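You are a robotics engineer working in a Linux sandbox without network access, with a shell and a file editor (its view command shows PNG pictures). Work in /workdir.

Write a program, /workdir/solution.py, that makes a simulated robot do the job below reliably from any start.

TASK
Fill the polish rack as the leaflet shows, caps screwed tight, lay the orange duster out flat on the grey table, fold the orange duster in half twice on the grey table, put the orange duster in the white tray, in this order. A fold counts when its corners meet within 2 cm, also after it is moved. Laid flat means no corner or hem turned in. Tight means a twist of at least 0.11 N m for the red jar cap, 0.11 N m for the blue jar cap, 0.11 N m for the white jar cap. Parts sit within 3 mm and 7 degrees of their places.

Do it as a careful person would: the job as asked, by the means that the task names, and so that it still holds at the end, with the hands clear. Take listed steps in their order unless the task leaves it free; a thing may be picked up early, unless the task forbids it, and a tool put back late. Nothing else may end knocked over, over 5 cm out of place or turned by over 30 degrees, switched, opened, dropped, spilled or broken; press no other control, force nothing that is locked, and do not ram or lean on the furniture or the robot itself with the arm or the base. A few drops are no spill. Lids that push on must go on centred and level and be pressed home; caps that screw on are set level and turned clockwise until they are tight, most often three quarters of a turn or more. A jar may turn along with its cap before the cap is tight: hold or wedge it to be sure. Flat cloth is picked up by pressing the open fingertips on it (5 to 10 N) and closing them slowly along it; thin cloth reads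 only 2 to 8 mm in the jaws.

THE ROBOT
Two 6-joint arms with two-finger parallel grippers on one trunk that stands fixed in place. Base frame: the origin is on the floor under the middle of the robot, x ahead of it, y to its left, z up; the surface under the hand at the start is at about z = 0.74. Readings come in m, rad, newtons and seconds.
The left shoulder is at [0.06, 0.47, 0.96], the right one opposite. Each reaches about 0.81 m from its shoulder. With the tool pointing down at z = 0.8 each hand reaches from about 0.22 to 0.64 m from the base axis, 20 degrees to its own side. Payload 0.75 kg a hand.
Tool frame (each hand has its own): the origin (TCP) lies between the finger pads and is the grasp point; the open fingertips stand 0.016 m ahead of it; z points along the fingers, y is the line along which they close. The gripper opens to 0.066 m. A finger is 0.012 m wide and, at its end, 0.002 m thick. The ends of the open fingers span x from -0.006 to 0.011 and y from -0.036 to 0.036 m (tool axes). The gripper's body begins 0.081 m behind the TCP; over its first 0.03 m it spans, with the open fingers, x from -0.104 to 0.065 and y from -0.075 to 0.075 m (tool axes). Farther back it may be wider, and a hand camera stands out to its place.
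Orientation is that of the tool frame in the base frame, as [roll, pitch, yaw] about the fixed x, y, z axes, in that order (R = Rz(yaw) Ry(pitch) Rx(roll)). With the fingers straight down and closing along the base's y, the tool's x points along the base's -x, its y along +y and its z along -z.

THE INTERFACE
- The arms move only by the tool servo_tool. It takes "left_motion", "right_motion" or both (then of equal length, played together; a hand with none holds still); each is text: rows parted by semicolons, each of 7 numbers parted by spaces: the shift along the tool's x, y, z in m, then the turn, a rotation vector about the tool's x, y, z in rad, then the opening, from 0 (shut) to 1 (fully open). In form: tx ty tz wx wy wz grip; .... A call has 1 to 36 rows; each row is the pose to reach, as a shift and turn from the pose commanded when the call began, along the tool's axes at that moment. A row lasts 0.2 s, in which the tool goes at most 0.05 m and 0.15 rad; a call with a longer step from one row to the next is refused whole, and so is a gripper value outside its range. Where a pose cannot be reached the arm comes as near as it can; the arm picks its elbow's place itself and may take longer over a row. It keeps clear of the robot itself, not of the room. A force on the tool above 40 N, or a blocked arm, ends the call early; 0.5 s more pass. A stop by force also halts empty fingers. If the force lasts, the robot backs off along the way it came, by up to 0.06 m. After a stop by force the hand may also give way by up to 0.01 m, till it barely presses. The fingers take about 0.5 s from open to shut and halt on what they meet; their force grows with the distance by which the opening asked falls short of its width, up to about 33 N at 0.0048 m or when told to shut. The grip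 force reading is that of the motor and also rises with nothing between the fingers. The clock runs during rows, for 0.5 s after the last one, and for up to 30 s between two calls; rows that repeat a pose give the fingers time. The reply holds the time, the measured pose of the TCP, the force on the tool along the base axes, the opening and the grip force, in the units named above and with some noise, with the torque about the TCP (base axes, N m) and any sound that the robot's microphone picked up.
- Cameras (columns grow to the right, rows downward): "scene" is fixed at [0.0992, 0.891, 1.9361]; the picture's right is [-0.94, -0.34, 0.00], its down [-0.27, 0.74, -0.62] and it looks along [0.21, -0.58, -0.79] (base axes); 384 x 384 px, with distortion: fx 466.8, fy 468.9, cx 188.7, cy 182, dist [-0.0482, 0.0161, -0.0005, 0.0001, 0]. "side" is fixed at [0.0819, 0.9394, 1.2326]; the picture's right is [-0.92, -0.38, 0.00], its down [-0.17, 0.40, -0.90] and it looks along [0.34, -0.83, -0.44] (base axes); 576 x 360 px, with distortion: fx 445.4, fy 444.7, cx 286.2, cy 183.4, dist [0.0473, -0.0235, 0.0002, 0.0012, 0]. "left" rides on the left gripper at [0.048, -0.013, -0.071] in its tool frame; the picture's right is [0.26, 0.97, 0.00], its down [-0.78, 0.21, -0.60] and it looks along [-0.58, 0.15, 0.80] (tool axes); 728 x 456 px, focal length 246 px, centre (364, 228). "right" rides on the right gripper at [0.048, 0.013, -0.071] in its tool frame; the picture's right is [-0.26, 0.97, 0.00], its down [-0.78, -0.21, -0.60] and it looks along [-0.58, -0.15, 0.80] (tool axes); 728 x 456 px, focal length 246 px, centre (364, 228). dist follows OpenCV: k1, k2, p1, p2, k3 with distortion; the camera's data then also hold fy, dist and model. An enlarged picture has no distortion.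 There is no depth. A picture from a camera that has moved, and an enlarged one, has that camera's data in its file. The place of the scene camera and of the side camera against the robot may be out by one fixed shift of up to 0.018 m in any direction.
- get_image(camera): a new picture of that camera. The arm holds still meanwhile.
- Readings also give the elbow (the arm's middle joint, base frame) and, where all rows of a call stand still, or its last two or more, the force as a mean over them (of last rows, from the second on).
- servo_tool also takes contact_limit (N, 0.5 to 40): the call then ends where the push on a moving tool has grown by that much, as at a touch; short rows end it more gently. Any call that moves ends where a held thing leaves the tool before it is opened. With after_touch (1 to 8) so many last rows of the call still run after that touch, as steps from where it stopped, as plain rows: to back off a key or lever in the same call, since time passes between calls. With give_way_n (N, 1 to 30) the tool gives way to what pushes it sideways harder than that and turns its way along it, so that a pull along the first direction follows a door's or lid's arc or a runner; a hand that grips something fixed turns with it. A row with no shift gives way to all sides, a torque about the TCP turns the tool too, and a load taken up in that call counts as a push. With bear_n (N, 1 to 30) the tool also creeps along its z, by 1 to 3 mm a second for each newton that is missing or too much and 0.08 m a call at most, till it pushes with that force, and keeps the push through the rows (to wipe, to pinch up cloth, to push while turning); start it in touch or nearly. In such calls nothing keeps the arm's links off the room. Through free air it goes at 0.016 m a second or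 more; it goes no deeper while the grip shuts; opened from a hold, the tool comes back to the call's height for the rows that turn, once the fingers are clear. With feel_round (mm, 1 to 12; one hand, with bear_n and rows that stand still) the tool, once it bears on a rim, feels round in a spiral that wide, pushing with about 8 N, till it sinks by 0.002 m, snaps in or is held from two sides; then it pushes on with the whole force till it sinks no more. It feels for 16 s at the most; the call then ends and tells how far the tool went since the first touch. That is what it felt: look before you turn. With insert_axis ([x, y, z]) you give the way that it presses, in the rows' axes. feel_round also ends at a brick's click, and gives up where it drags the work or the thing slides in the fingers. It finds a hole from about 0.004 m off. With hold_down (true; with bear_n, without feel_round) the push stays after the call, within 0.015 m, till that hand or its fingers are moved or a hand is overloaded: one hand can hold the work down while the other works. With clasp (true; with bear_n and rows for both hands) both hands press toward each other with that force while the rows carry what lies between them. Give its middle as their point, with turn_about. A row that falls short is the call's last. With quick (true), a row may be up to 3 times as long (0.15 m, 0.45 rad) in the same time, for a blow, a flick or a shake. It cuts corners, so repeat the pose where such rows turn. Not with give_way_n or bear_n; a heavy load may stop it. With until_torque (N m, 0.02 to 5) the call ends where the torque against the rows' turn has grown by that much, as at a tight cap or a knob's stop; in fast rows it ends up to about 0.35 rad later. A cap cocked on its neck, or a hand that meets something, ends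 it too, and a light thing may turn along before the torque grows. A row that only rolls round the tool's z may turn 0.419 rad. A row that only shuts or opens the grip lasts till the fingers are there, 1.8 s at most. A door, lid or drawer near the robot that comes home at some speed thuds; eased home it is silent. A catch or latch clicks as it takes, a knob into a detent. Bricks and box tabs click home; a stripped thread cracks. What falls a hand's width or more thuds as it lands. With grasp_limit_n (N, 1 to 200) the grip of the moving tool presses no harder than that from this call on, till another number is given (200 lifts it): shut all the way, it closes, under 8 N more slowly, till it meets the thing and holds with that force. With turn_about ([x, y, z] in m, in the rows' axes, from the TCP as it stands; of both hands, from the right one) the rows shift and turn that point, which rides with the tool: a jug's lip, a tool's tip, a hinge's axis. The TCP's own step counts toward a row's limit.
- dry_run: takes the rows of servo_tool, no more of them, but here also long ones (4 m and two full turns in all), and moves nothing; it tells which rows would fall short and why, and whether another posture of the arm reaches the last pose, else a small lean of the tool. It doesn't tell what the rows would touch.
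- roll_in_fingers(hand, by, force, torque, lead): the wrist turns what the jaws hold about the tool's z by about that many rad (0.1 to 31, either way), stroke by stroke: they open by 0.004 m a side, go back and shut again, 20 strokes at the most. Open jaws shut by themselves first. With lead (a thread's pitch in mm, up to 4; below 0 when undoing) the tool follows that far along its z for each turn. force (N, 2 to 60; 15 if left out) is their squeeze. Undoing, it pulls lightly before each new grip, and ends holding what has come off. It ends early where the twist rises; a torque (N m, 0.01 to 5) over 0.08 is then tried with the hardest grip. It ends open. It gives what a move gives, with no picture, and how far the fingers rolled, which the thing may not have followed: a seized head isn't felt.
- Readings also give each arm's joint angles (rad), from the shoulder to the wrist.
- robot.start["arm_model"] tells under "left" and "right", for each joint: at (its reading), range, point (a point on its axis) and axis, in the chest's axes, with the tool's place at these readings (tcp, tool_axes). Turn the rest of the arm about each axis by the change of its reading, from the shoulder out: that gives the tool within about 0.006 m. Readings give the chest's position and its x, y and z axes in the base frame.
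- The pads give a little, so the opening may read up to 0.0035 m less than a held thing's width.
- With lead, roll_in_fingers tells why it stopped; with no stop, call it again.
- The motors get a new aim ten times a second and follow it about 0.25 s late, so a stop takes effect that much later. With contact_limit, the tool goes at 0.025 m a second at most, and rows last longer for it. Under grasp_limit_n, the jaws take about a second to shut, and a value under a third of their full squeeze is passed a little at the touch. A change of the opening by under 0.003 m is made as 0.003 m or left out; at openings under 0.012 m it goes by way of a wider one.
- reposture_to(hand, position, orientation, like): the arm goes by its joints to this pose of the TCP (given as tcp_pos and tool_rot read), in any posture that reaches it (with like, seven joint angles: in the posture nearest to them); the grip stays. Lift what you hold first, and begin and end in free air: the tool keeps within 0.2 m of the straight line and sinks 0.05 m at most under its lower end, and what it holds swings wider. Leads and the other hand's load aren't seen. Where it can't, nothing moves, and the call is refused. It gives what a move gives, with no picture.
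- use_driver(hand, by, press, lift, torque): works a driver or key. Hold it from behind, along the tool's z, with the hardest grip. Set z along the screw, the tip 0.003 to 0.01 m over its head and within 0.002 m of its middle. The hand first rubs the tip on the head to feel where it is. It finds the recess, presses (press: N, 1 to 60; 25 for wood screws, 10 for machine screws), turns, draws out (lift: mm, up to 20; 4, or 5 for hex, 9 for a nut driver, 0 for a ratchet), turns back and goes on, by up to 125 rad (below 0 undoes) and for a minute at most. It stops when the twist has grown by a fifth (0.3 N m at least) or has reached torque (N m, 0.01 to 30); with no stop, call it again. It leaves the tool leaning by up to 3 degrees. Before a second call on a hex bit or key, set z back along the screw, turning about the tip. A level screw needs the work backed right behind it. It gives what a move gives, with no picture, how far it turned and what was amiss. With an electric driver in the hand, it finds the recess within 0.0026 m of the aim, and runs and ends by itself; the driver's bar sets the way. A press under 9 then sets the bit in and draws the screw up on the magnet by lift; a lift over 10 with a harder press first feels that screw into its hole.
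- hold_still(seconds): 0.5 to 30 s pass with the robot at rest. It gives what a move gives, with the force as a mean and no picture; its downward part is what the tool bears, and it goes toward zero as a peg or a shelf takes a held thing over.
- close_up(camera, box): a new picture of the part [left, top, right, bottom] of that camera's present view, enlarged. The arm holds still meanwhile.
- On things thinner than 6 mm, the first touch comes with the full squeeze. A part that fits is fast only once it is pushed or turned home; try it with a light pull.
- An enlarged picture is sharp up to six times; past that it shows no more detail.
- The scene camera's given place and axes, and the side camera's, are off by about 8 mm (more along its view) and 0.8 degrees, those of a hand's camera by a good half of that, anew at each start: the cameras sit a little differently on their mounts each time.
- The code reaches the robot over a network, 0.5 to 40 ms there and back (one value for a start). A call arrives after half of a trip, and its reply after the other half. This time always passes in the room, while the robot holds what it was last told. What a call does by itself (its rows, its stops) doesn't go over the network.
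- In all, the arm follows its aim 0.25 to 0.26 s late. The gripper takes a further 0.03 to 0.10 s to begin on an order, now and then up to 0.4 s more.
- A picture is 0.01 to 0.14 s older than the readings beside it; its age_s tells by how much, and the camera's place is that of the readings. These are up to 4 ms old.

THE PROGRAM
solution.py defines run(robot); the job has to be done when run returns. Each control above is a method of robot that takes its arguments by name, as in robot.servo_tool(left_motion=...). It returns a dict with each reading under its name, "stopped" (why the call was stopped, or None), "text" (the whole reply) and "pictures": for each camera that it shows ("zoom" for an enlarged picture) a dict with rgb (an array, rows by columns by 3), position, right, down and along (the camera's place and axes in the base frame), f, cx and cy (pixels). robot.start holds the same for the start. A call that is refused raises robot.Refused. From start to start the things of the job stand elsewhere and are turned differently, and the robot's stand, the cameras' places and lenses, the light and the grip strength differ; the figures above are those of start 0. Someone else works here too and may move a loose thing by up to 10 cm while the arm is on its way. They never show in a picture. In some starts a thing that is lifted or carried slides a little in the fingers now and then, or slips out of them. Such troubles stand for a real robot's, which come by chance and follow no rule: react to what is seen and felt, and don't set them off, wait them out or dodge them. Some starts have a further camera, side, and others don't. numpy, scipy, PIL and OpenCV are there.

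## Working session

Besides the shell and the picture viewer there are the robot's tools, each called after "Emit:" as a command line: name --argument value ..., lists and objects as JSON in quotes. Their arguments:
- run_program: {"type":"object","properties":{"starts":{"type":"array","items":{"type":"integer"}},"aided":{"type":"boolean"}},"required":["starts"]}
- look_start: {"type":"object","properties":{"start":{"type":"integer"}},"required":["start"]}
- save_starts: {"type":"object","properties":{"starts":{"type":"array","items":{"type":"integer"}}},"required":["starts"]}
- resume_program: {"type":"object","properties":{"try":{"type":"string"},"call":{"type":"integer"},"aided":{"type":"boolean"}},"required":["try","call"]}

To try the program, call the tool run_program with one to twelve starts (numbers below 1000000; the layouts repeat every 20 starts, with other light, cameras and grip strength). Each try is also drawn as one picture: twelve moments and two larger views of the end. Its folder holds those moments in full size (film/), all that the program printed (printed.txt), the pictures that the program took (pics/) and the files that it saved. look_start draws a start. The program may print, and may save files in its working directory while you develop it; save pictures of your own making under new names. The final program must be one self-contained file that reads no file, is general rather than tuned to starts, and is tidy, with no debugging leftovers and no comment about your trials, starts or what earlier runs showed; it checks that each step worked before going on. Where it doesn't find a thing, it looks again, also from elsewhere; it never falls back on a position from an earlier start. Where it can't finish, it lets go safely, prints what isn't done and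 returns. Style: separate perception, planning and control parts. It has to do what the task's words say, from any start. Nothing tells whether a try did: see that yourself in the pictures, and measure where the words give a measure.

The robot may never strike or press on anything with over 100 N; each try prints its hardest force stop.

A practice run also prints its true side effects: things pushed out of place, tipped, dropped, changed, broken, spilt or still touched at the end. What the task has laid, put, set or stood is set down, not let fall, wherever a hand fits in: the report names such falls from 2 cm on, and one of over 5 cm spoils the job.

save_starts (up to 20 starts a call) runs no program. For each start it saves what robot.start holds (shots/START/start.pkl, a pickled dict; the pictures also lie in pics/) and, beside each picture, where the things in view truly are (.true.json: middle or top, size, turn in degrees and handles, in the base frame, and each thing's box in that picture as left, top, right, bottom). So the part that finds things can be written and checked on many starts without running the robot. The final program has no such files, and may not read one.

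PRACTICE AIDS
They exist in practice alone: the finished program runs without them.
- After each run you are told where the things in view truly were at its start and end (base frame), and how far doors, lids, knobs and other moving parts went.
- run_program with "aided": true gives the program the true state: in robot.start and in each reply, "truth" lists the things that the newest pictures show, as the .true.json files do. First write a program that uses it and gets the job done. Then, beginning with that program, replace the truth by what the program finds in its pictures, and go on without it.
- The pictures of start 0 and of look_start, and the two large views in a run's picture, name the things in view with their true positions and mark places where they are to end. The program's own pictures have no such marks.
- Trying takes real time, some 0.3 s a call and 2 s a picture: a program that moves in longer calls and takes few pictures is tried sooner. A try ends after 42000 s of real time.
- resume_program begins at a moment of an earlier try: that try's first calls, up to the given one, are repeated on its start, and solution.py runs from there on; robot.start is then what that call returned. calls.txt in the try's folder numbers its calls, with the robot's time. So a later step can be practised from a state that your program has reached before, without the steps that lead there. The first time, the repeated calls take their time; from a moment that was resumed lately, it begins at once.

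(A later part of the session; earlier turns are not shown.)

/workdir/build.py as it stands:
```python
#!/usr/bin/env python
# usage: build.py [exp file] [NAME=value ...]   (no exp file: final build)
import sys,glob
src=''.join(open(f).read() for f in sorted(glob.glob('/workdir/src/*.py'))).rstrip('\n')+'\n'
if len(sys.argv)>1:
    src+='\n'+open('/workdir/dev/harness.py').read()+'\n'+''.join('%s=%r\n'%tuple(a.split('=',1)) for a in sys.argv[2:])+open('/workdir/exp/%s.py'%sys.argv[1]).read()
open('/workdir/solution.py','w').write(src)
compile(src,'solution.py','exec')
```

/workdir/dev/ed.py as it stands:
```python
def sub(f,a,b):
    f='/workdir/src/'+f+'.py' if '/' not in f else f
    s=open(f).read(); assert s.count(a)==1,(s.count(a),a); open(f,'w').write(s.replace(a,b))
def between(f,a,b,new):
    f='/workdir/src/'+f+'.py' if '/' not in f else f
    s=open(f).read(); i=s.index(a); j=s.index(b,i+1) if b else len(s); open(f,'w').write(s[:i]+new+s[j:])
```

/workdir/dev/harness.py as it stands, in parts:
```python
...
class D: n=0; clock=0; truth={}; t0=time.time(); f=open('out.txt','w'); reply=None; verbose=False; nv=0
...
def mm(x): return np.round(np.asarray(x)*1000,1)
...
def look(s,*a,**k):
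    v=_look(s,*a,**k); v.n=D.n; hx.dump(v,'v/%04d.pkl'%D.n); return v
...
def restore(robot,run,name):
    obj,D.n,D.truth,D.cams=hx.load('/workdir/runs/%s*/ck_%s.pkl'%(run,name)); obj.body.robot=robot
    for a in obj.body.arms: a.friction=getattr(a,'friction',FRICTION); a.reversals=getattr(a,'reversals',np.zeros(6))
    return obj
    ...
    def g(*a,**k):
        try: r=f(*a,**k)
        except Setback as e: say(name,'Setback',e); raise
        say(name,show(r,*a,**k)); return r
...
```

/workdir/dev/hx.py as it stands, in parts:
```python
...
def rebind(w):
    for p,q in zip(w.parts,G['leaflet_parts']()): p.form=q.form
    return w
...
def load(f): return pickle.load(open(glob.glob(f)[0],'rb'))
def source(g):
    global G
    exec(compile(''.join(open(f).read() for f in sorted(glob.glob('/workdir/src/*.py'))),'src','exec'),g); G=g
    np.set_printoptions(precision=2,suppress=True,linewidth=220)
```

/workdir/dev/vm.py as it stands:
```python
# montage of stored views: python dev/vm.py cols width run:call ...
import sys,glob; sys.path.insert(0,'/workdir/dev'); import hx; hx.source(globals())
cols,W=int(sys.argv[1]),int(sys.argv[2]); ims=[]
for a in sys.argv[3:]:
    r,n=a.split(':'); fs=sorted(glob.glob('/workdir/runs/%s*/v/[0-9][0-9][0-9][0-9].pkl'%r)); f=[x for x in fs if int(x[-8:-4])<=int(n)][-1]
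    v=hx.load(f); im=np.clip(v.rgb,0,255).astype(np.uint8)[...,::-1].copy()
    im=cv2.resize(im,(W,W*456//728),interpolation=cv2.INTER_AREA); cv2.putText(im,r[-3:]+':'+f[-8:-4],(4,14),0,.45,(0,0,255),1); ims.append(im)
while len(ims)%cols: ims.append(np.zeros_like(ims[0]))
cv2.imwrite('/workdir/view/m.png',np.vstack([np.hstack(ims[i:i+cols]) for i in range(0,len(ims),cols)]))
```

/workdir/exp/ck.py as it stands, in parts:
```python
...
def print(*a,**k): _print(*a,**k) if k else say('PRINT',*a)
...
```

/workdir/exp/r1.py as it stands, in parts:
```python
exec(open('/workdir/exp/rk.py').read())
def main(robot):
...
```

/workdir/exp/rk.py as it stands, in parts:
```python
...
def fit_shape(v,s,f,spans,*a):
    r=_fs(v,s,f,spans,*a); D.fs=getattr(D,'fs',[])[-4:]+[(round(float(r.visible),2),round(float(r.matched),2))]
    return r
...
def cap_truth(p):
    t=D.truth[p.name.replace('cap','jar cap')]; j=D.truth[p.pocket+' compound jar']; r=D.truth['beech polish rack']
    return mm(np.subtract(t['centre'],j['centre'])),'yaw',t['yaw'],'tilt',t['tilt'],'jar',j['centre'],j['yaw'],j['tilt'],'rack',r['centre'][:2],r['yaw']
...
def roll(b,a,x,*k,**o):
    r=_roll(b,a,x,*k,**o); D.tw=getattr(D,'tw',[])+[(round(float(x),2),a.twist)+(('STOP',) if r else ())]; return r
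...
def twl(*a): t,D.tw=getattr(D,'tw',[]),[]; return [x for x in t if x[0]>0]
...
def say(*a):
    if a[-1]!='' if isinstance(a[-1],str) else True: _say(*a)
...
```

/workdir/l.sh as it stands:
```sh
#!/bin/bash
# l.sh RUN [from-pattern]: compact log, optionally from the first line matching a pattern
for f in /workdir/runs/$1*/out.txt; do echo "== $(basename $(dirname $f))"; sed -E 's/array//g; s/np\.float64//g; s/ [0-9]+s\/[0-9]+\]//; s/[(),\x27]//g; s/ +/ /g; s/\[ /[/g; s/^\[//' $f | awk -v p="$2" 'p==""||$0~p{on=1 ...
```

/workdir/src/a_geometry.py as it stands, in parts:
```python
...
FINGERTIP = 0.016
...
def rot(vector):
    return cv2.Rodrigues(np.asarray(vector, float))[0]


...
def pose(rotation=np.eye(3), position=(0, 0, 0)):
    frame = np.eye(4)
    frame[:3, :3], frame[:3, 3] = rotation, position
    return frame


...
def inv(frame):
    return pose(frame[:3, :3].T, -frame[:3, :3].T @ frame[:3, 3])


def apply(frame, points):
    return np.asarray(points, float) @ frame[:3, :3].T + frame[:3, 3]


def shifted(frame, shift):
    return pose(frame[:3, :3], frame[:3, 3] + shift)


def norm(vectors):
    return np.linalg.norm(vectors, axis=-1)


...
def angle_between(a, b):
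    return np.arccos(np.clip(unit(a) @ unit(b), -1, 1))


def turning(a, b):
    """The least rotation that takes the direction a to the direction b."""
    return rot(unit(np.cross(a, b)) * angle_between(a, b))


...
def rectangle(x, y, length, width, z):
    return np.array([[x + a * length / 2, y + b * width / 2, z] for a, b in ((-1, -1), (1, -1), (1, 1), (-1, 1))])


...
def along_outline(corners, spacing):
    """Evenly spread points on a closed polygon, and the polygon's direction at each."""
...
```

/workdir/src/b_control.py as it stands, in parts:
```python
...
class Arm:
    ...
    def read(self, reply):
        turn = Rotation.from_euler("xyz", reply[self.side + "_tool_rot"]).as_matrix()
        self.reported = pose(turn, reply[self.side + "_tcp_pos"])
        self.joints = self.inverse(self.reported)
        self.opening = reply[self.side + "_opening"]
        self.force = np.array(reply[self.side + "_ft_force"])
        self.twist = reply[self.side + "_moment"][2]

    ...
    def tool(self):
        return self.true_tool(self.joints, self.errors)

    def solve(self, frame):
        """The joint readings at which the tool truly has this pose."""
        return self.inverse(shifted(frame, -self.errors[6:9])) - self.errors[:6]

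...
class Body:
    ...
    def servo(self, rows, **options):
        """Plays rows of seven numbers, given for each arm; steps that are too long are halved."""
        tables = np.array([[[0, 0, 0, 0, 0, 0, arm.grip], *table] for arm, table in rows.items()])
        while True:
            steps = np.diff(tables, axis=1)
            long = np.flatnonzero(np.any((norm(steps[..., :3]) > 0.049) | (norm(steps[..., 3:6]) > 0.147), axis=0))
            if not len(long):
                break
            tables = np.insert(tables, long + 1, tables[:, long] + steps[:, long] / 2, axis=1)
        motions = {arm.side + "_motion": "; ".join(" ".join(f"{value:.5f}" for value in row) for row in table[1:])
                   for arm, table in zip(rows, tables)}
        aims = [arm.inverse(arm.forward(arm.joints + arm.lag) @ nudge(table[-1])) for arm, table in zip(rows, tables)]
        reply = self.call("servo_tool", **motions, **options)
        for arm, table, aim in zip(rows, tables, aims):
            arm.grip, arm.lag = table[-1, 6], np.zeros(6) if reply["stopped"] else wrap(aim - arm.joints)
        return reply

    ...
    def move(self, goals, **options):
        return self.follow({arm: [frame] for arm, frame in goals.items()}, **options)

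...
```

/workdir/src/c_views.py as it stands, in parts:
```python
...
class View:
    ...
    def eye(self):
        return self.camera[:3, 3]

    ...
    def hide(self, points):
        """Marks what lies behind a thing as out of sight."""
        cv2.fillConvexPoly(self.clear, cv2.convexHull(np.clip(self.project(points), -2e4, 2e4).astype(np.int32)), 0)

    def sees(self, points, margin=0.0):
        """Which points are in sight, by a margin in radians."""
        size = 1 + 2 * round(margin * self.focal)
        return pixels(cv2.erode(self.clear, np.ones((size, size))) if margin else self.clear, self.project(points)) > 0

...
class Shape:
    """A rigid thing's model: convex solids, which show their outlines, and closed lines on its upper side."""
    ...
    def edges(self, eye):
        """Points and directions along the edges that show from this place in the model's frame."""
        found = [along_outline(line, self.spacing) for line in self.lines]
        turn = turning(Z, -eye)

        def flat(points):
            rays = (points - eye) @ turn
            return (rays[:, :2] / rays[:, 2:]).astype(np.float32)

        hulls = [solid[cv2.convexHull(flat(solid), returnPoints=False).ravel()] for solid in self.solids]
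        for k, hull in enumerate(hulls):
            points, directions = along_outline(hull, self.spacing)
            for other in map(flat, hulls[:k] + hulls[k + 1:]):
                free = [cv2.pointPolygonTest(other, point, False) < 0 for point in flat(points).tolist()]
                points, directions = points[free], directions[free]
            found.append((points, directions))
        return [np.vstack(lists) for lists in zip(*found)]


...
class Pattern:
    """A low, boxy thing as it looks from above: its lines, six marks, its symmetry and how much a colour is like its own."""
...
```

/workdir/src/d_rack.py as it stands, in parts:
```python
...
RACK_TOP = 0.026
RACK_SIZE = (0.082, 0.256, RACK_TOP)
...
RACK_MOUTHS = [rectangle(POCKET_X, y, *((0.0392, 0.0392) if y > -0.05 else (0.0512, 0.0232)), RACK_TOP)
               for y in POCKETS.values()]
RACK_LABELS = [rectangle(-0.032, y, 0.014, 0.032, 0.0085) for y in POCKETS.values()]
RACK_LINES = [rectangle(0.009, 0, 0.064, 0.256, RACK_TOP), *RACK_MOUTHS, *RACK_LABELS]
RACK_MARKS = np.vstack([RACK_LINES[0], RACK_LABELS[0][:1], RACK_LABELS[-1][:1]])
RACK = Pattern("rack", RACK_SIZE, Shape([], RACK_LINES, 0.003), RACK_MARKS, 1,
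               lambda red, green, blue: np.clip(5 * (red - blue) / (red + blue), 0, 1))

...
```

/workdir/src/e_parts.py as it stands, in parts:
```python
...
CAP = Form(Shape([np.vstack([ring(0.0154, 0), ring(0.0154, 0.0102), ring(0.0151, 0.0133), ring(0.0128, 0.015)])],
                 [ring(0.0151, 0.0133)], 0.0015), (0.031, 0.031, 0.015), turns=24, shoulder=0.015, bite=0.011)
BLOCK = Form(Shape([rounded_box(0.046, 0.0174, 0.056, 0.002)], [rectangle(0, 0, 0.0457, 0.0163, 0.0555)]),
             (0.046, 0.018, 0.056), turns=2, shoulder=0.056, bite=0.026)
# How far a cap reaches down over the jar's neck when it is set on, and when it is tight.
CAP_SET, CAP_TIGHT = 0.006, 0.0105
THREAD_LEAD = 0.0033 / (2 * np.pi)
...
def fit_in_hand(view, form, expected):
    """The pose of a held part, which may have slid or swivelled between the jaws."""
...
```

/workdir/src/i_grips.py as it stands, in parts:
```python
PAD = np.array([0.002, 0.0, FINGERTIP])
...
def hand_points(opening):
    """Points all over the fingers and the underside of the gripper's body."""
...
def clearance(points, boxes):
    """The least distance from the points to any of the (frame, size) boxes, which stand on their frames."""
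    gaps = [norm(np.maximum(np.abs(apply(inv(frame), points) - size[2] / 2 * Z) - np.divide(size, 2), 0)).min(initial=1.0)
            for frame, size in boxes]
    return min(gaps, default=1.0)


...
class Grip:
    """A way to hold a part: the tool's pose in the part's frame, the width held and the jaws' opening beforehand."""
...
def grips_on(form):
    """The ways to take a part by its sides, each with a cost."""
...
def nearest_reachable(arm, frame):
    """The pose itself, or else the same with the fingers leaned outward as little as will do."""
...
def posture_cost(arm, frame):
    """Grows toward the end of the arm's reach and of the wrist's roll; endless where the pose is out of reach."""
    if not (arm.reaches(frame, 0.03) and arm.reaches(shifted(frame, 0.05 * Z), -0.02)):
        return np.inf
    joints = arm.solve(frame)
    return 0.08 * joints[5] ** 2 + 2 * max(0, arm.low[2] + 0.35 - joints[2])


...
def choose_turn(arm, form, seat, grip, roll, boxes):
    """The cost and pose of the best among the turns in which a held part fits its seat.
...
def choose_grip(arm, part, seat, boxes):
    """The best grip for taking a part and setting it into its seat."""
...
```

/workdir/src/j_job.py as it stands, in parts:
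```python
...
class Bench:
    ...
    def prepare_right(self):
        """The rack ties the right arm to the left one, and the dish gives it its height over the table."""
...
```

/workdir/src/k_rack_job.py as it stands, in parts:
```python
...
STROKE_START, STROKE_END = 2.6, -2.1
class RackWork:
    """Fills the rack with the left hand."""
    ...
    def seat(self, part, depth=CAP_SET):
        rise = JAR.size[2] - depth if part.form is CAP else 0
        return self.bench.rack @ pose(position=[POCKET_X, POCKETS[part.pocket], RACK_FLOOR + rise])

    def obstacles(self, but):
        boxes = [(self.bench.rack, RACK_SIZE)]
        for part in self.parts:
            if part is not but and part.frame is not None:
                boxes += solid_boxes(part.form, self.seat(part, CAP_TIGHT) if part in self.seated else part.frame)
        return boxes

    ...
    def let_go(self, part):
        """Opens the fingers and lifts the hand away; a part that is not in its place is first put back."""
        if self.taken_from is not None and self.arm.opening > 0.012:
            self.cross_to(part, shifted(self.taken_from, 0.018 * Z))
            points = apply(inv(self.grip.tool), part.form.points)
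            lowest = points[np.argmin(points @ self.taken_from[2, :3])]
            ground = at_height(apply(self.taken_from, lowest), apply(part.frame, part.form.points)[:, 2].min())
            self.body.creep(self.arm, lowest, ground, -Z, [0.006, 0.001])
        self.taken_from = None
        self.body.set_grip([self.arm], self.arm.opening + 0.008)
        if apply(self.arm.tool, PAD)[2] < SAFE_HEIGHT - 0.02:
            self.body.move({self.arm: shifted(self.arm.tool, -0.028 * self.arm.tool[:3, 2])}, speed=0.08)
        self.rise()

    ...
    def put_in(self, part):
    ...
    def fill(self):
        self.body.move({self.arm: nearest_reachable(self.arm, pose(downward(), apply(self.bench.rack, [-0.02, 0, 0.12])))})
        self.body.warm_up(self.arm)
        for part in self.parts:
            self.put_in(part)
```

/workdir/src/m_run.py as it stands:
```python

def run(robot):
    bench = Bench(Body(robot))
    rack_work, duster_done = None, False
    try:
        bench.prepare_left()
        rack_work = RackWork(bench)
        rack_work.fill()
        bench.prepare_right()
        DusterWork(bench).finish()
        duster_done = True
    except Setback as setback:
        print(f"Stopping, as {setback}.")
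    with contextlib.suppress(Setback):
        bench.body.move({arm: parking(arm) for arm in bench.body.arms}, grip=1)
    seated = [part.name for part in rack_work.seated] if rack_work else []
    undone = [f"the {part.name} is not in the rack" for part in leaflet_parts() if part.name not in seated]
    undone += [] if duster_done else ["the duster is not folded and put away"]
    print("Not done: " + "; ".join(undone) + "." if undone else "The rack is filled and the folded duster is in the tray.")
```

```bash
cd /workdir && python - <<'E'
exec(open('dev/ed.py').read())
sub('src/c_views.py','''        found = [along_outline(line, self.spacing) for line in self.lines]
        turn = turning(Z, -eye)
''','''        turn, found = turning(Z, -eye), []
''')
sub('src/c_views.py','''        for k, hull in enumerate(hulls):
            points, directions = along_outline(hull, self.spacing)
            for other in map(flat, hulls[:k] + hulls[k + 1:]):
                free = [cv2.pointPolygonTest(other, point, False) < 0 for point in flat(points).tolist()]
''','''        outlines = [(hull, hulls[:k] + hulls[k + 1:]) for k, hull in enumerate(hulls)]
        outlines += [(line, [hull for hull in hulls if hull[:, 2].max() > line[0, 2] + 0.005]) for line in self.lines]
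        for outline, covers in outlines:
            points, directions = along_outline(outline, self.spacing)
            for cover in map(flat, covers):
                free = [cv2.pointPolygonTest(cover, point, False) < 0 for point in flat(points).tolist()]
''')
sub('src/d_rack.py','''RACK_LINES = [rectangle(0.009, 0, 0.064, 0.256, RACK_TOP), *RACK_MOUTHS, *RACK_LABELS]
RACK_MARKS = np.vstack([RACK_LINES[0], RACK_LABELS[0][:1], RACK_LABELS[-1][:1]])
RACK = Pattern("rack", RACK_SIZE, Shape([], RACK_LINES, 0.003), RACK_MARKS, 1,
''','''RACK_BODY = np.vstack([rectangle(0.009, 0, 0.064, 0.256, z) for z in (RACK_TOP, 0)])
RACK_LEDGE = np.vstack([rectangle(-0.032, 0, 0.018, 0.256, z) for z in (0.008, 0)])
RACK_MARKS = np.vstack([RACK_BODY[:4], RACK_LABELS[0][:1], RACK_LABELS[-1][:1]])
RACK = Pattern("rack", RACK_SIZE, Shape([RACK_BODY, RACK_LEDGE], RACK_MOUTHS + RACK_LABELS, 0.003), RACK_MARKS, 1,
''')
sub('src/m_run.py','''        rack_work = RackWork(bench)
        rack_work.fill()
        bench.prepare_right()
''','''        bench.prepare_right()
        rack_work = RackWork(bench)
        rack_work.fill()
''')
E
grep -n RACK_LINES src/* ; cat > dev/ct.py <<'E'
import sys,glob,re; sys.path.insert(0,'/workdir/dev'); import hx; hx.source(globals())
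for a in sys.argv[1:]:
    r,n=a.split(':'); n=int(n); d=glob.glob('/workdir/runs/%s*'%r)[0]
    k=max(int(re.findall(r'part(\d+)',f)[0]) for f in glob.glob(d+'/ck_part*') if int(re.findall(r'part(\d+)',f)[0])<n)
    w=hx.rebind(hx.load(d+'/ck_part%d.pkl'%k)[0]); part=w.parts[len(w.seated)]; z=hx.load(d+'/v/%04d.pkl'%n); arm=w.arm
    F=[(fit_in_hand(z,BLOCK,z.tool@inv(g.tool)),g) for c,g in grips_on(BLOCK) if g.width<.02 and g.opening>.029][:5]
    f=max(F,key=lambda x:x[0].matched)[0]; g=Grip(inv(f.frame)@z.tool,.018,.03)
    print(a,part.name,'seat',w.seat(part)[:3,3],'m%.2f'%f.matched,'tool z in part',g.tool[:3,2],'tool x',g.tool[:3,0],'pad',apply(g.tool,PAD)*1e3,'part tilt',np.degrees(angle_between(f.frame[:3,2],Z)).round(1))
    for t in range(2):
        T=w.seat(part)@pose(rot(np.pi*t*Z))@g.tool; q=arm.solve(T)
        print('   q',q,'slack lo',(q-arm.low)[[1,2,4,5]],'up',(arm.solve(shifted(T,.05*Z))-arm.low)[2].round(2),'post',round(posture_cost(arm,T),2),'gap',round(1e3*clearance(apply(T,hand_points(.024)),w.obstacles(part)),1))
    if part.frame is not None:
        G=choose_grip(arm,part,w.seat(part),w.obstacles(part)); c,s=choose_turn(arm,BLOCK,w.seat(part),G,0,w.obstacles(part)); print('   planned z',G.tool[:3,2],'cost',round(c,2),'slack',(arm.solve(s@G.tool)-arm.low)[2].round(2))
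E
python dev/ct.py 095_start502:334 095_start502:513 095_start506:365 095_start511:324 095_start511:426 095_start513:399 095_start512:317 095_start512:388 095_start519:368
```

```text
095_start502:334 rough block seat [0.59 0.24 0.76] m0.76 tool z in part [-0.05  0.   -1.  ] tool x [-1.   -0.    0.05] pad [ 0.97  0.52 22.5 ] part tilt 2.1
   q [0.4  1.07 0.69 0.05 1.46 0.32] slack lo [2.85 0.19 1.31 3.34] up 0.12 post 0.33 gap 0.0
   q [ 0.42  0.94  0.94  0.01  1.25 -2.79] slack lo [2.72 0.44 1.1  0.22] up 0.39 post 0.62 gap 0.0
   planned z [ 0.  0. -1.] cost 0.33 slack 0.3
095_start502:513 smooth block seat [0.59 0.2  0.76] m0.84 tool z in part [-0.01  0.   -1.  ] tool x [-1.   -0.    0.01] pad [ 0.96 -0.26 29.3 ] part tilt 0.6
   q [0.47 1.14 0.53 0.04 1.51 0.39] slack lo [2.91 0.04 1.36 3.4 ] up -0.1 post inf gap 1.5
   q [ 0.48  1.06  0.69  0.03  1.42 -2.75] slack lo [2.83 0.19 1.27 0.27] up 0.11 post 0.92 gap 1.2
   planned z [ 0.  0. -1.] cost 0.77 slack 0.09
095_start506:365 smooth block seat [0.59 0.21 0.76] m0.75 tool z in part [-0.06  0.   -1.  ] tool x [-1.   -0.    0.06] pad [-3.   -1.36 30.59] part tilt 2.6
   q [0.46 1.17 0.45 0.09 1.58 0.44] slack lo [ 2.95 -0.04  1.43  3.46] up -0.29 post inf gap 2.8
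   q [ 0.47  0.99  0.81  0.04  1.3  -2.68] slack lo [2.77 0.31 1.15 0.33] up 0.24 post 0.66 gap 1.9
   planned z [ 0.  0. -1.] cost 0.67 slack 0.14
095_start511:324 rough block seat [0.58 0.23 0.76] m0.79 tool z in part [-0.06  0.   -1.  ] tool x [-1.   -0.    0.06] pad [ 1.91  0.73 20.47] part tilt 2.7
   q [0.42 1.07 0.69 0.   1.41 0.48] slack lo [2.85 0.2  1.26 3.49] up 0.13 post 0.32 gap 0.0
   q [ 0.45  0.92  0.99 -0.05  1.15 -2.62] slack lo [2.7  0.5  1.   0.39] up 0.45 post 0.55 gap 0.0
   planned z [ 0.  0. -1.] cost 0.29 slack 0.34
095_start511:426 smooth block seat [0.58 0.19 0.76] m0.70 tool z in part [-0.07 -0.   -1.  ] tool x [-1.   -0.    0.07] pad [-1.07 -2.13 28.87] part tilt 2.4
   q [0.49 1.31 0.2  0.01 1.68 0.55] slack lo [ 3.08 -0.3   1.53  3.57] up -0.3 post inf gap 2.8
   q [ 0.5   1.    0.81 -0.05  1.25 -2.56] slack lo [2.77 0.32 1.1  0.45] up 0.25 post 0.59 gap 0.1
   planned z [ 0.  0. -1.] cost 0.78 slack 0.1
095_start513:399 smooth block seat [0.58 0.19 0.76] m0.84 tool z in part [-0.02 -0.   -1.  ] tool x [-1.   -0.    0.02] pad [ 0.03  0.25 29.44] part tilt 0.3
   q [0.48 1.14 0.52 0.01 1.51 0.46] slack lo [2.92 0.02 1.36 3.47] up -0.13 post inf gap 1.3
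   q [ 0.49  1.05  0.7  -0.01  1.38 -2.67] slack lo [2.82 0.21 1.23 0.34] up 0.12 post 0.86 gap 1.5
   planned z [ 0.  0. -1.] cost 0.77 slack 0.1
095_start512:317 rough block seat [0.52 0.16 0.76] m0.78 tool z in part [-0.28  0.   -0.96] tool x [-0.96 -0.    0.28] pad [-1.53  0.93 28.79] part tilt 17.2
   q [0.54 1.33 0.19 0.03 1.87 0.48] slack lo [ 3.1  -0.3   1.72  3.49] up -0.3 post inf gap 1.1
   q [ 0.65  0.74  1.36 -0.32  0.82 -2.44] slack lo [2.51 0.87 0.67 0.58] up 0.83 post 0.48 gap 2.9
   planned z [ 0.  0. -1.] cost 0.27 slack 0.5
095_start512:388 smooth block seat [0.52 0.12 0.76] m0.73 tool z in part [-0.04  0.   -1.  ] tool x [-1.    0.    0.04] pad [-1.23  0.07 26.5 ] part tilt 0.1
   q [ 0.64  1.05  0.72 -0.08  1.4   0.56] slack lo [2.83 0.22 1.25 3.57] up 0.15 post 0.28 gap 0.6
   q [ 0.65  0.97  0.87 -0.12  1.26 -2.56] slack lo [2.75 0.38 1.11 0.45] up 0.32 post 0.52 gap 0.8
   planned z [ 0.  0. -1.] cost 0.41 slack 0.28
095_start519:368 smooth block seat [0.53 0.34 0.76] m0.76 tool z in part [-0.05  0.   -1.  ] tool x [-1.   -0.    0.05] pad [-0.36 -0.43 29.66] part tilt 2.1
   q [ 0.27  0.7   1.39 -0.02  1.09  0.24] slack lo [2.47 0.9  0.94 3.26] up 0.86 post 0.0 gap 1.5
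   q [ 0.28  0.62  1.53 -0.05  0.92 -2.87] slack lo [2.4  1.04 0.77 0.15] up 1.0 post 0.66 gap 1.1
   planned z [ 0.  0. -1.] cost 0.23 slack 0.96
```

```bash
cd /workdir && sed -i 's/turns=2, shoulder=0.056, bite=0.026/turns=2, shoulder=0.056, bite=0.02/' src/e_parts.py && python dev/ct.py 095_start502:334 095_start502:513 095_start506:365 095_start511:324 095_start511:426 095_start513:399 095_start512:388 095_start519:368 | grep planned; ./l.sh 095_start501 | cut -c1-150 | head -12; ls runs/095_start509/v | tail -12 | tr '\n' ' ';  ls runs/095_start509/ck*; python dev/vm.py 4 400 095_start509:298 095_start509:312 095_start509:318 095_start509:320 095_start509:328 095_start509:335 095_start509:338 095_start509:342; tail -45 runs/095_start509/calls.txt | tr '\n' ';' | sed 's/servo_tool/s/g'
```

```text
   planned z [ 0.  0. -1.] cost 0.22 slack 0.3
   planned z [ 0.2   0.   -0.98] cost 0.19 slack 0.5
   planned z [ 0.2   0.   -0.98] cost 0.19 slack 0.54
   planned z [ 0.  0. -1.] cost 0.17 slack 0.33
   planned z [ 0.2   0.   -0.98] cost 0.22 slack 0.5
   planned z [ 0.2   0.   -0.98] cost 0.2 slack 0.5
   planned z [ 0.  0. -1.] cost 0.33 slack 0.28
   planned z [ 0.  0. -1.] cost 0.14 slack 0.96
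== 095_start501
162 call servo_tool {until_torque: 0.12} stopped in row 11 left hand: the torque grew by the amount asked; the commanded pose is now the measured one 
180 PRINT Trying again as the blue cap is not between the fingers.
239 call servo_tool {until_torque: 0.12} stopped in row 12 left hand: the torque grew by the amount asked; the commanded pose is now the measured one 
307 call servo_tool {} stopped in row 1 left hand: the held thing left the tool; the commanded pose is now the measured one []
316 call servo_tool {until_torque: 0.12} stopped in row 3 left hand: the torque grew by the amount asked; the commanded pose is now the measured one [
321 call servo_tool {} stopped in row 1 left hand: the held thing left the tool; the commanded pose is now the measured one []
322 call servo_tool {} stopped in row 1 left hand: the held thing left the tool; the commanded pose is now the measured one []
325 PRINT Trying again as the fingers slipped off the white cap.
337 call servo_tool {until_torque: 0.12} stopped in row 3 left hand: the torque grew by the amount asked; the commanded pose is now the measured one [
343 call servo_tool {} stopped in row 1 left hand: the held thing left the tool; the commanded pose is now the measured one []
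346 PRINT Trying again as the fingers slipped off the white cap.
0295.pkl 0304.pkl 0308.pkl 0309.pkl 0314.pkl 0319.pkl 0320.pkl 0322.pkl 0331.pkl 0335.pkl 0336.pkl 0341.pkl runs/095_start509/ck_part129.pkl
runs/095_start509/ck_part183.pkl
runs/095_start509/ck_part242.pkl
runs/095_start509/ck_part293.pkl
runs/095_start509/ck_part32.pkl
runs/095_start509/ck_part320.pkl
runs/095_start509/ck_part67.pkl
runs/095_start509/ck_part98.pkl
299 454.5 s s;300 455.9 s s;301 456.8 s s;302 457.9 s s;303 459.1 s s;304 459.1 s close_up;305 460.8 s s;306 463.0 s s;307 464.1 s s;308 464.1 s close_up;309 465.0 s get_image;310 466.2 s s;311 472.0 s s;312 472.9 s s;313 473.8 s s;314 473.9 s close_up;315 475.5 s s;316 476.5 s s;317 477.2 s s;318 478.5 s s;319 478.5 s get_image;320 478.6 s close_up;321 482.5 s s;322 482.5 s close_up;323 483.6 s s;324 484.5 s s;325 485.4 s s;326 486.6 s s;327 487.9 s s;328 488.8 s s;329 489.9 s s;330 491.1 s s;331 491.1 s close_up;332 492.2 s s;333 496.4 s s;334 497.5 s s;335 497.5 s close_up;336 498.5 s get_image;337 499.5 s s;338 505.2 s s;339 506.2 s s;340 507.3 s s;341 507.3 s close_up;342 509.2 s s;343 512.8 s s;
```

View /workdir/view/m.png

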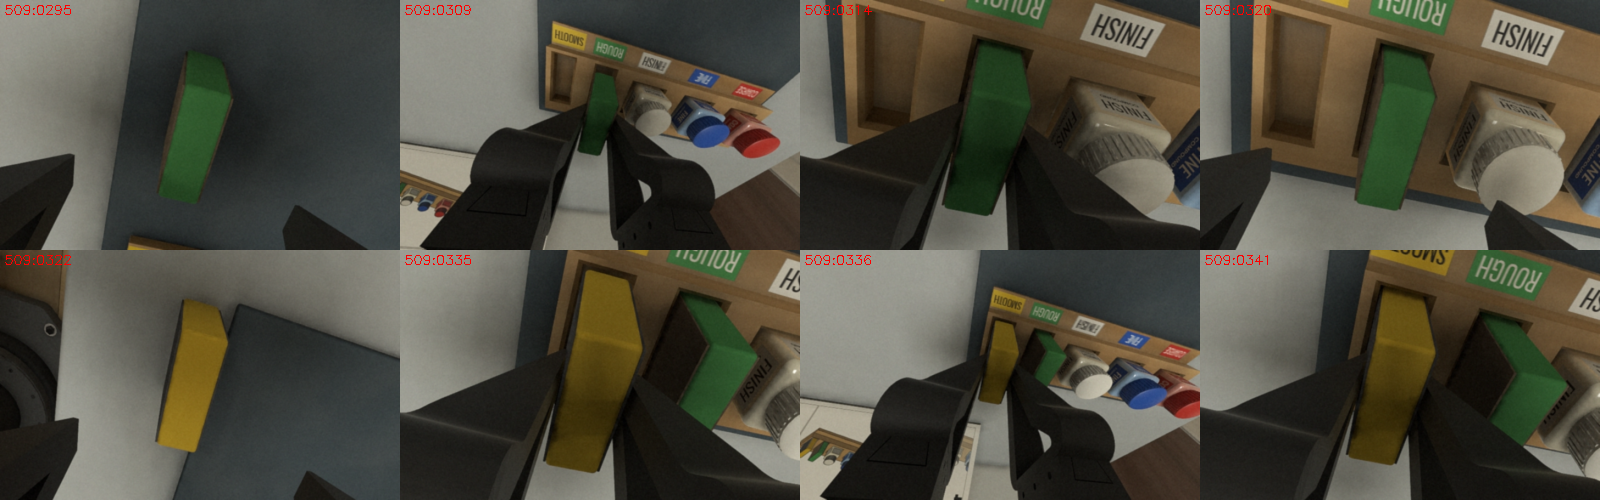

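```bash
cd /workdir && ls runs/095_start501/v | awk '$1>"0240" && $1<"0352"' | tr '\n' ' '; ls runs/095_start501/ck*; sed -n 255,326p runs/095_start501/calls.txt | sed 's/servo_tool/s/g; s/ s s//' | tr '\n' ';'; python dev/vm.py 4 400 $(ls runs/095_start501/v | awk '$1>"0245" && $1<"0352"' | head -12 | sed 's/.pkl//; s/^/095_start501:/')
```

```text
0246.pkl 0247.pkl 0249.pkl 0251.pkl 0253.pkl 0256.pkl 0266.pkl 0270.pkl 0271.pkl 0277.pkl 0329.pkl 0330.pkl 0350.pkl 0351.pkl runs/095_start501/ck_part121.pkl
runs/095_start501/ck_part170.pkl
runs/095_start501/ck_part247.pkl
runs/095_start501/ck_part32.pkl
runs/095_start501/ck_part66.pkl
runs/095_start501/ck_part94.pkl
255 400.9;256 400.9 s close_up;257 402.2;258 403.3;259 404.2;260 405.2;261 406.1;262 407.1;263 408.0;264 409.9;265 411.1;266 411.1 s close_up;267 412.7;268 415.2;269 416.4;270 416.4 s close_up;271 416.5 s get_image;272 417.5;273 418.4;274 419.3;275 425.1;276 426.0;277 426.0 s close_up;278 427.2;279 430.6;280 433.7;281 434.6;282 435.6;283 436.5;284 437.4;285 438.4;286 440.1;287 443.2;288 447.1;289 449.7;290 451.0;291 454.1;292 457.2;293 460.0;294 460.9;295 461.8;296 462.8;297 464.5;298 468.4;299 471.5;300 475.9;301 476.6;302 477.3;303 478.6;304 479.3;305 480.5;306 481.2;307 482.0;308 482.7;309 483.9;310 487.2;311 490.6;312 493.8;313 494.7;314 495.6;315 497.4;316 498.5;317 499.3;318 500.6;319 501.4;320 502.1;321 504.1;322 504.5;323 505.3;324 506.0;325 511.7;326 512.8;
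```

View /workdir/view/m.png

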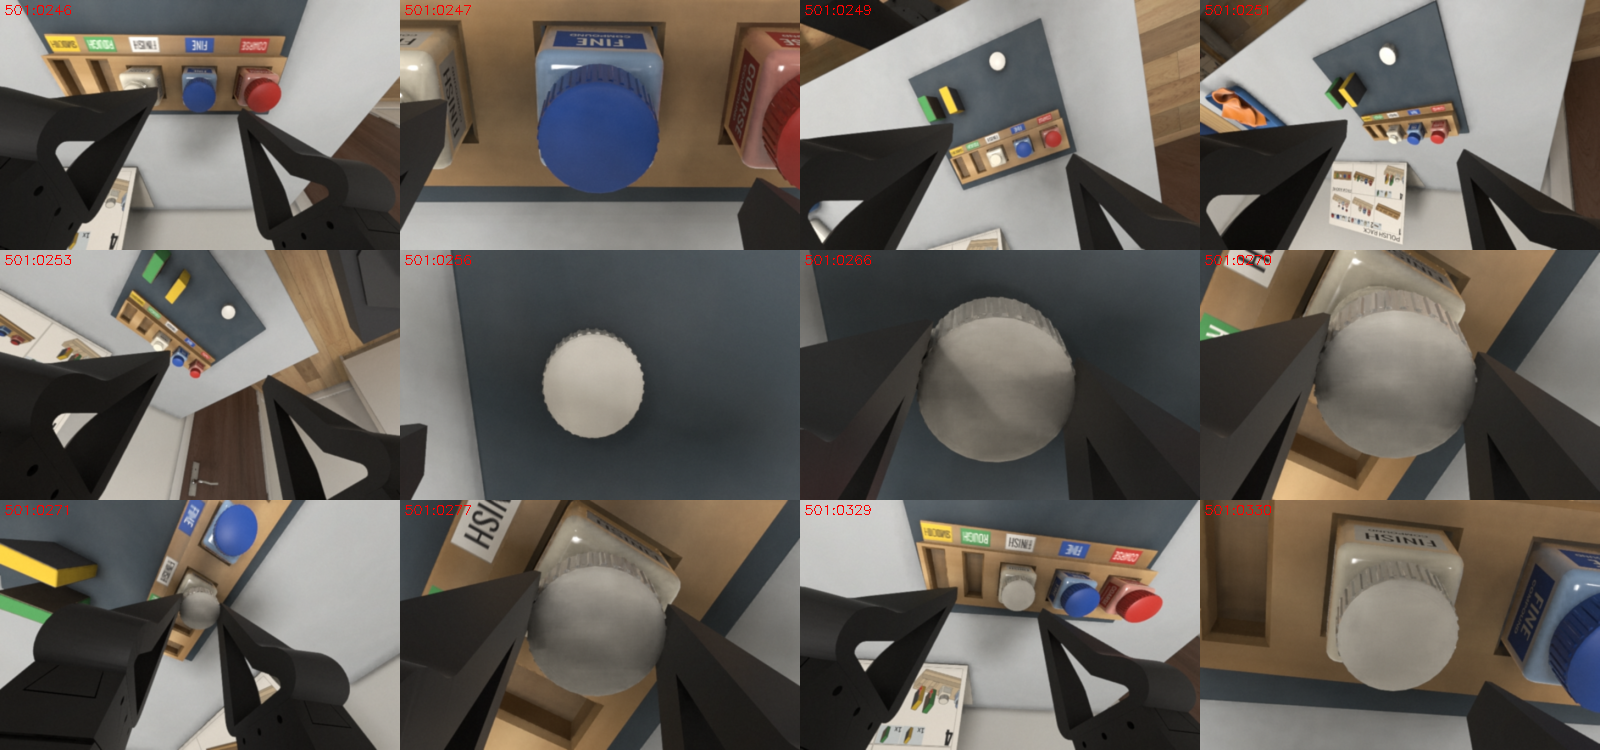

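```bash
cd /workdir && python - <<'E'
exec(open('dev/ed.py').read())
sub('src/k_rack_job.py','''            self.body.move({self.arm: shifted(self.arm.tool, -0.028 * self.arm.tool[:3, 2])}, speed=0.08)
''','''            back = shifted(self.arm.tool, -0.028 * self.arm.tool[:3, 2])
            self.body.move({self.arm: nearest_reachable(self.arm, back)}, speed=0.08)
''')
E
cat > exp/r2.py <<'E'
exec(open('/workdir/exp/rk.py').read())
_tt=RackWork.tighten
def tt(w):
    say('before tighten',twl(),cap_truth(w.parts[len(w.seated)])); r=_tt(w); say('tighten',r,twl(),mm(w.arm.opening),w.arm.force,mm(apply(w.arm.tool,FINGERTIP*Z)-apply(w.seat(w.parts[len(w.seated)],CAP_TIGHT),CAP.size[2]*Z))); w.body.look(w.arm,apply(w.arm.tool,PAD),.03); say(cap_truth(w.parts[len(w.seated)])); return r
RackWork.tighten=tt
def main(robot):
    run,name,n=P.split(','); w=hx.rebind(restore(robot,run,name))
    for p in w.parts[len(w.seated):][:int(n)]: w.put_in(p)
E
./build.py r2 P=095_start501,part247,1
```

```text
(no output)
```

Emit:
resume_program --try "095_start501" --call 247 --aided true

```text
start 501: the program ran to its end; ended at 480 s after 63 calls; force stops 0; side effects: none; picture: runs/096_start501/film.png
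truly, at the start (base frame, m): coarse compound jar middle [0.435, 0.398, 0.773], turned -90.0 degrees; fine compound jar middle [0.435, 0.336, 0.773], turned -90.0 degrees; finish compound jar middle [0.373, 0.519, 0.769], turned 89.0 degrees; rough sanding block middle [0.4, 0.243, 0.774], turned -90.0 degrees; smooth sanding block middle [0.4, 0.289, 0.774], turned -90.0 degrees; red jar cap middle [0.365, 0.336, 0.753], turned 90.0 degrees; blue jar cap middle [0.452, 0.461, 0.753], turned -164.0 degrees; white jar cap middle [0.365, 0.398, 0.753], turned 90.0 degrees; orange duster middle [0.371, -0.273, 0.764], its own corners [[0.386, -0.255, 0.747], [0.439, -0.339, 0.75], [0.423, -0.242, 0.789], [0.288, -0.155, 0.782]], 31% lying open; grey table top [0.598, 0.045, 0.74], turned -90.0 degrees; linen tray top [0.649, -0.305, 0.744], turned -82.0 degrees; blue dish middle [0.398, -0.281, 0.755], turned -95.0 degrees; hard rubber board middle [0.46, 0.355, 0.743], turned -90.0 degrees; beech polish rack middle [0.53, 0.355, 0.759], turned -90.0 degrees
truly, at the end (base frame, m): coarse compound jar middle [0.537, 0.451, 0.783], turned -93.0 degrees; fine compound jar middle [0.537, 0.39, 0.783], turned -92.0 degrees; finish compound jar middle [0.536, 0.331, 0.783], turned -3.0 degrees; rough sanding block middle [0.4, 0.243, 0.774], turned -90.0 degrees; smooth sanding block middle [0.401, 0.289, 0.774], turned -90.0 degrees; red jar cap middle [0.537, 0.451, 0.806], turned -76.0 degrees; blue jar cap middle [0.537, 0.39, 0.806], turned 15.0 degrees; white jar cap middle [0.536, 0.331, 0.806], turned -18.0 degrees; orange duster middle [0.371, -0.273, 0.764], its own corners [[0.386, -0.255, 0.747], [0.439, -0.339, 0.75], [0.423, -0.242, 0.789], [0.288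, -0.155, 0.782]], 31% lying open; grey table top [0.598, 0.045, 0.74], turned -90.0 degrees; linen tray top [0.649, -0.305, 0.744], turned -82.0 degrees; beech polish rack middle [0.531, 0.355, 0.759], turned -90.0 degrees; hard rubber board middle [0.461, 0.355, 0.743], turned -90.0 degrees; polish leaflet middle [0.825, 0.045, 0.873], turned -90.0 degrees; blue dish middle [0.398, -0.281, 0.755], turned -95.0 degrees
```

```bash
cd /workdir && ./l.sh 096 | cut -c1-330 | tail -40
```

```text
== 096_start501
253 rack [0.69 0.5 0.69 0.53 0.7 0.5] [-2. -1.9 3. ] [-0.1 -0.1 -0.1]
253 rack [0.66 0.43 0.67 0.43 0.67 0.43 0.67 0.44] False
253 rack [0.82 0.72] [3.2 2.2 -3.4] [-0. 0. -0.1]
253 survey [white cap [356.6 407.3 746.5] y0 t9.8 rough block False smooth block [394. 295.9 742.5] y2 t0.0]
253 choose_grip white cap [356.6 407.3 746.5] y0 t9.8 w 0.031 0.043 [0. 0. -75.] roll -42.6
255 best_pose 1.0 0.68 [-0.4 -0.8 2.9] [-0. -0. -0.]
257 creep 16.0 [0.8 -3.3 15.5] [0.9 -0.3 3.7]
257 line_up [0.8 -3.3 15.5] 0.1 [3.1 17.6 7. 2.9 2.6 4. ]
260 creep np.int640 [-0. 0.8 -0.2] [-1.6 0.3 3.7]
260 line_up [-0. 0.8 -0.2] 0.8 [3.1 17.6 7. 3.9 2.6 4.6]
263 fit_in_hand 0.66 0.82 [-2.6 0.4 2.6] [0. -1.1 -0. ]
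267 fit_in_hand 0.66 0.91 [-0.4 -1. -0.5] [-0. -9.9 -0.2]
268 rack [0.7 0.77] [-1. -0.7 0.1] [-0. 0.1 0.2]
272 fit_in_hand 0.65 0.94 [0.1 0.3 0.1] [0.5 0.5 0.1]
273 rack [0.68 0.76] [0.2 0.7 0.2] [0.1 0.2 -0. ]
276 creep 9.0 [-0.4 0.2 7.5] [-8.1 2.3 -0.2]
276 line_up [0.1 0.2 7.5] 11.8 [3.1 17.5 6.7 2.8 1.5 4.3]
277 stir_down [0.9 0.1 0.2] [2.1 -0.5 2. ] jaws [-0. 1. -0.]
278 creep -1.0 [0.1 -0.1 -0.5] [3.4 -1.1 2.3]
279 fit_in_seat [0.66 0.86 0.66 0.86 0.66 0.51] [0.8 -0.3 -0.7] [-0. -0.2 -0.1]
284 creep np.int640 [-0.6 -0.2 -0.2] [-4.5 1.9 2.3]
284 line_up [-0.6 -0.2 -0.2] 0.2 [3.1 18. 6.7 2.8 1.5 4.3]
292 line_up [0.1 -0.5 -3. ] 0.1 [3.1 18. 6.7 2.8 1.5 4.3]
295 creep np.int640 [-0.2 0.3 -1.4] [-4.5 1. 0.7]
295 line_up [-0.2 0.3 -1.4] 0.3 [3.1 19.4 6.9 2.8 1.1 4.3]
299 call servo_tool {until_torque: 0.12} stopped in row 17 left hand: the torque grew by the amount asked; the commanded pose is now the measured one []
299 before tighten [1.7 0.05 1.7 0.07 1.37 0.02 1.7 0.06 1.7 -0.01 1.37 -0.06 STOP] [0. 0. 23.] yaw -11.0 tilt 0 jar [0.536 0.33 0.783] -2.0 0 rack [0.531 0.355] -90.0
304 tighten True [0.1 0.27 0.1 0.22 0.1 0.14 0.1 0.18 0.1 0.32] 29.2 [-7.4 1.1 -2.3] [-0.2 0.3 -11.2]
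305 [0. 0. 23.] yaw -19.0 tilt 0 jar [0.536 0.331 0.783] -4.0 0 rack [0.531 0.355] -90.0
305 screw_tight []
309 rack [0.62 0.62] [-0.4 -0.3 0.8] [0.2 0. -0.1]
310 fit_in_seat [1.0 0.83 1.0 0.82 1.0 0.36] [-0.9 -0.1 -1.3] [0.2 0.3 -0.1]
310 height_over_seat white cap -1.3
310 put_in SEAT white cap [0. 0. 23.] yaw -18.0 tilt 0 jar [0.536 0.331 0.783] -3.0 0 rack [0.531 0.355] -90.0
```

```bash
cd /workdir && cat > exp/r3.py <<'E'
exec(open('/workdir/exp/rk.py').read())
def main(robot):
    w=hx.rebind(restore(robot,'095_start501','part247')); a=w.arm; a.read(robot.start); a.grip=0; a.lag=np.zeros(6); p=w.parts[5]; D.n=299
    def st(t):
        w.body.look(a,apply(a.tool,PAD),.03); say(t,'tw',a.twist,'op',mm(a.opening),a.force,'gf',D.reply['left_grasp_force'],'q5',round(a.joints[5],2),mm(apply(a.tool,FINGERTIP*Z)-apply(w.seat(p,CAP_TIGHT),CAP.size[2]*Z)),cap_truth(p)[:9])
    w.body.roll(a,0.001); st('start')
    r=w.body.roll(a,min(a.joints[5]-STROKE_END,1.7),THREAD_LEAD,.08,until_torque=.12); st(r)
    for k in range(8): w.body.roll(a,.1); st(k)
E
./build.py r3; cat > dev/rv2.py <<'E'
import sys,glob,re,os; sys.path.insert(0,'/workdir/dev'); import hx; hx.source(globals())
from multiprocessing import Pool
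OLD=Shape([],[RACK_BODY[:4],*RACK_MOUTHS,*RACK_LABELS],.003)
def one(a):
    d,n=a
    k=max([int(re.findall(r'part(\d+)',f)[0]) for f in glob.glob(d+'/ck_part*') if int(re.findall(r'part(\d+)',f)[0])<n],default=0)
    if not k: return
    w=hx.rebind(hx.load(d+'/ck_part%d.pkl'%k)[0]); v=hx.load(d+'/v/%04d.pkl'%n)
    if v.opening<.06 or v.eye[2]<.97 or not v.sees(apply(w.bench.rack,RACK_MARKS)).mean()>.5 or abs(v.eye[1]-.35)>.3: return
    for p in w.seated: v.hide(apply(w.seat(p,CAP_TIGHT),p.form.points))
    return d[-3:],n,len(w.seated),[[f.visible,f.matched,norm(f.frame[:3,3]-w.bench.rack[:3,3])*1e3] for f in (fit_shape([v],S,w.bench.rack,(.005,.003,.002,.0012),(.02,.02,.02,.01,.01,.1)) for S in (OLD,RACK.shape))]
J=[(d,int(f[-8:-4])) for d in sorted(glob.glob('/workdir/runs/095*')) for f in sorted(glob.glob(d+'/v/????.pkl')) if int(f[-8:-4])<420]
R=[r for r in Pool(2).map(one,J) if r]
for lo,hi in((0,1),(1,4),(4,9)):
    A=np.array([r[3] for r in R if lo<=r[2]<hi]); print(lo,len(A),'match p5,25,50 old',np.percentile(A[:,0,1],[5,25,50]),'new',np.percentile(A[:,1,1],[5,25,50]),'shift',np.median(A[:,:,2],0))
E
OMP_NUM_THREADS=1 python dev/rv2.py
```

```text
0 35 match p5,25,50 old [0.66 0.68 0.72] new [0.55 0.59 0.64] shift [1.14 1.19]Traceback (most recent call last):
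  File "/workdir/dev/rv2.py", line 15, in <module>
    A=np.array([r[3] for r in R if lo<=r[2]<hi]); print(lo,len(A),'match p5,25,50 old',np.percentile(A[:,0,1],[5,25,50]),'new',np.percentile(A[:,1,1],[5,25,50]),'shift',np.median(A[:,:,2],0))
                                                                                                     ~^^^^^^^
IndexError: too many indices for array: array is 1-dimensional, but 3 were indexed
```

Emit:
resume_program --try "095_start501" --call 299 --aided true

```text
start 501: the program ran to its end; ended at 485 s after 20 calls; force stops 0; side effects: pol white cap is still touched; picture: runs/097_start501/film.png
truly, at the start (base frame, m): coarse compound jar middle [0.435, 0.398, 0.773], turned -90.0 degrees; fine compound jar middle [0.435, 0.336, 0.773], turned -90.0 degrees; finish compound jar middle [0.373, 0.519, 0.769], turned 89.0 degrees; rough sanding block middle [0.4, 0.243, 0.774], turned -90.0 degrees; smooth sanding block middle [0.4, 0.289, 0.774], turned -90.0 degrees; red jar cap middle [0.365, 0.336, 0.753], turned 90.0 degrees; blue jar cap middle [0.452, 0.461, 0.753], turned -164.0 degrees; white jar cap middle [0.365, 0.398, 0.753], turned 90.0 degrees; orange duster middle [0.371, -0.273, 0.764], its own corners [[0.386, -0.255, 0.747], [0.439, -0.339, 0.75], [0.423, -0.242, 0.789], [0.288, -0.155, 0.782]], 31% lying open; grey table top [0.598, 0.045, 0.74], turned -90.0 degrees; linen tray top [0.649, -0.305, 0.744], turned -82.0 degrees; blue dish middle [0.398, -0.281, 0.755], turned -95.0 degrees; hard rubber board middle [0.46, 0.355, 0.743], turned -90.0 degrees; beech polish rack middle [0.53, 0.355, 0.759], turned -90.0 degrees
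truly, at the end (base frame, m): coarse compound jar middle [0.535, 0.449, 0.783], turned -95.0 degrees; fine compound jar middle [0.532, 0.389, 0.783], turned -94.0 degrees; finish compound jar middle [0.526, 0.33, 0.785], turned -3.0 degrees; rough sanding block middle [0.4, 0.243, 0.774], turned -90.0 degrees; smooth sanding block middle [0.401, 0.289, 0.774], turned -90.0 degrees; red jar cap middle [0.535, 0.449, 0.806], turned -79.0 degrees; blue jar cap middle [0.532, 0.389, 0.806], turned 13.0 degrees; white jar cap middle [0.522, 0.331, 0.808], turned -62.0 degrees; orange duster middle [0.371, -0.273, 0.764], its own corners [[0.386, -0.255, 0.747], [0.439, -0.339, 0.75], [0.423, -0.242, 0.789], [0.288, -0.155, 0.782]], 31% lying open; grey table top [0.598, 0.045, 0.74], turned -90.0 degrees; linen tray top [0.649, -0.305, 0.744], turned -82.0 degrees; beech polish rack middle [0.526, 0.354, 0.759], turned -93.0 degrees; hard rubber board middle [0.46, 0.355, 0.743], turned -90.0 degrees; polish leaflet middle [0.825, 0.045, 0.873], turned -90.0 degrees; blue dish middle [0.398, -0.281, 0.755], turned -95.0 degrees
```

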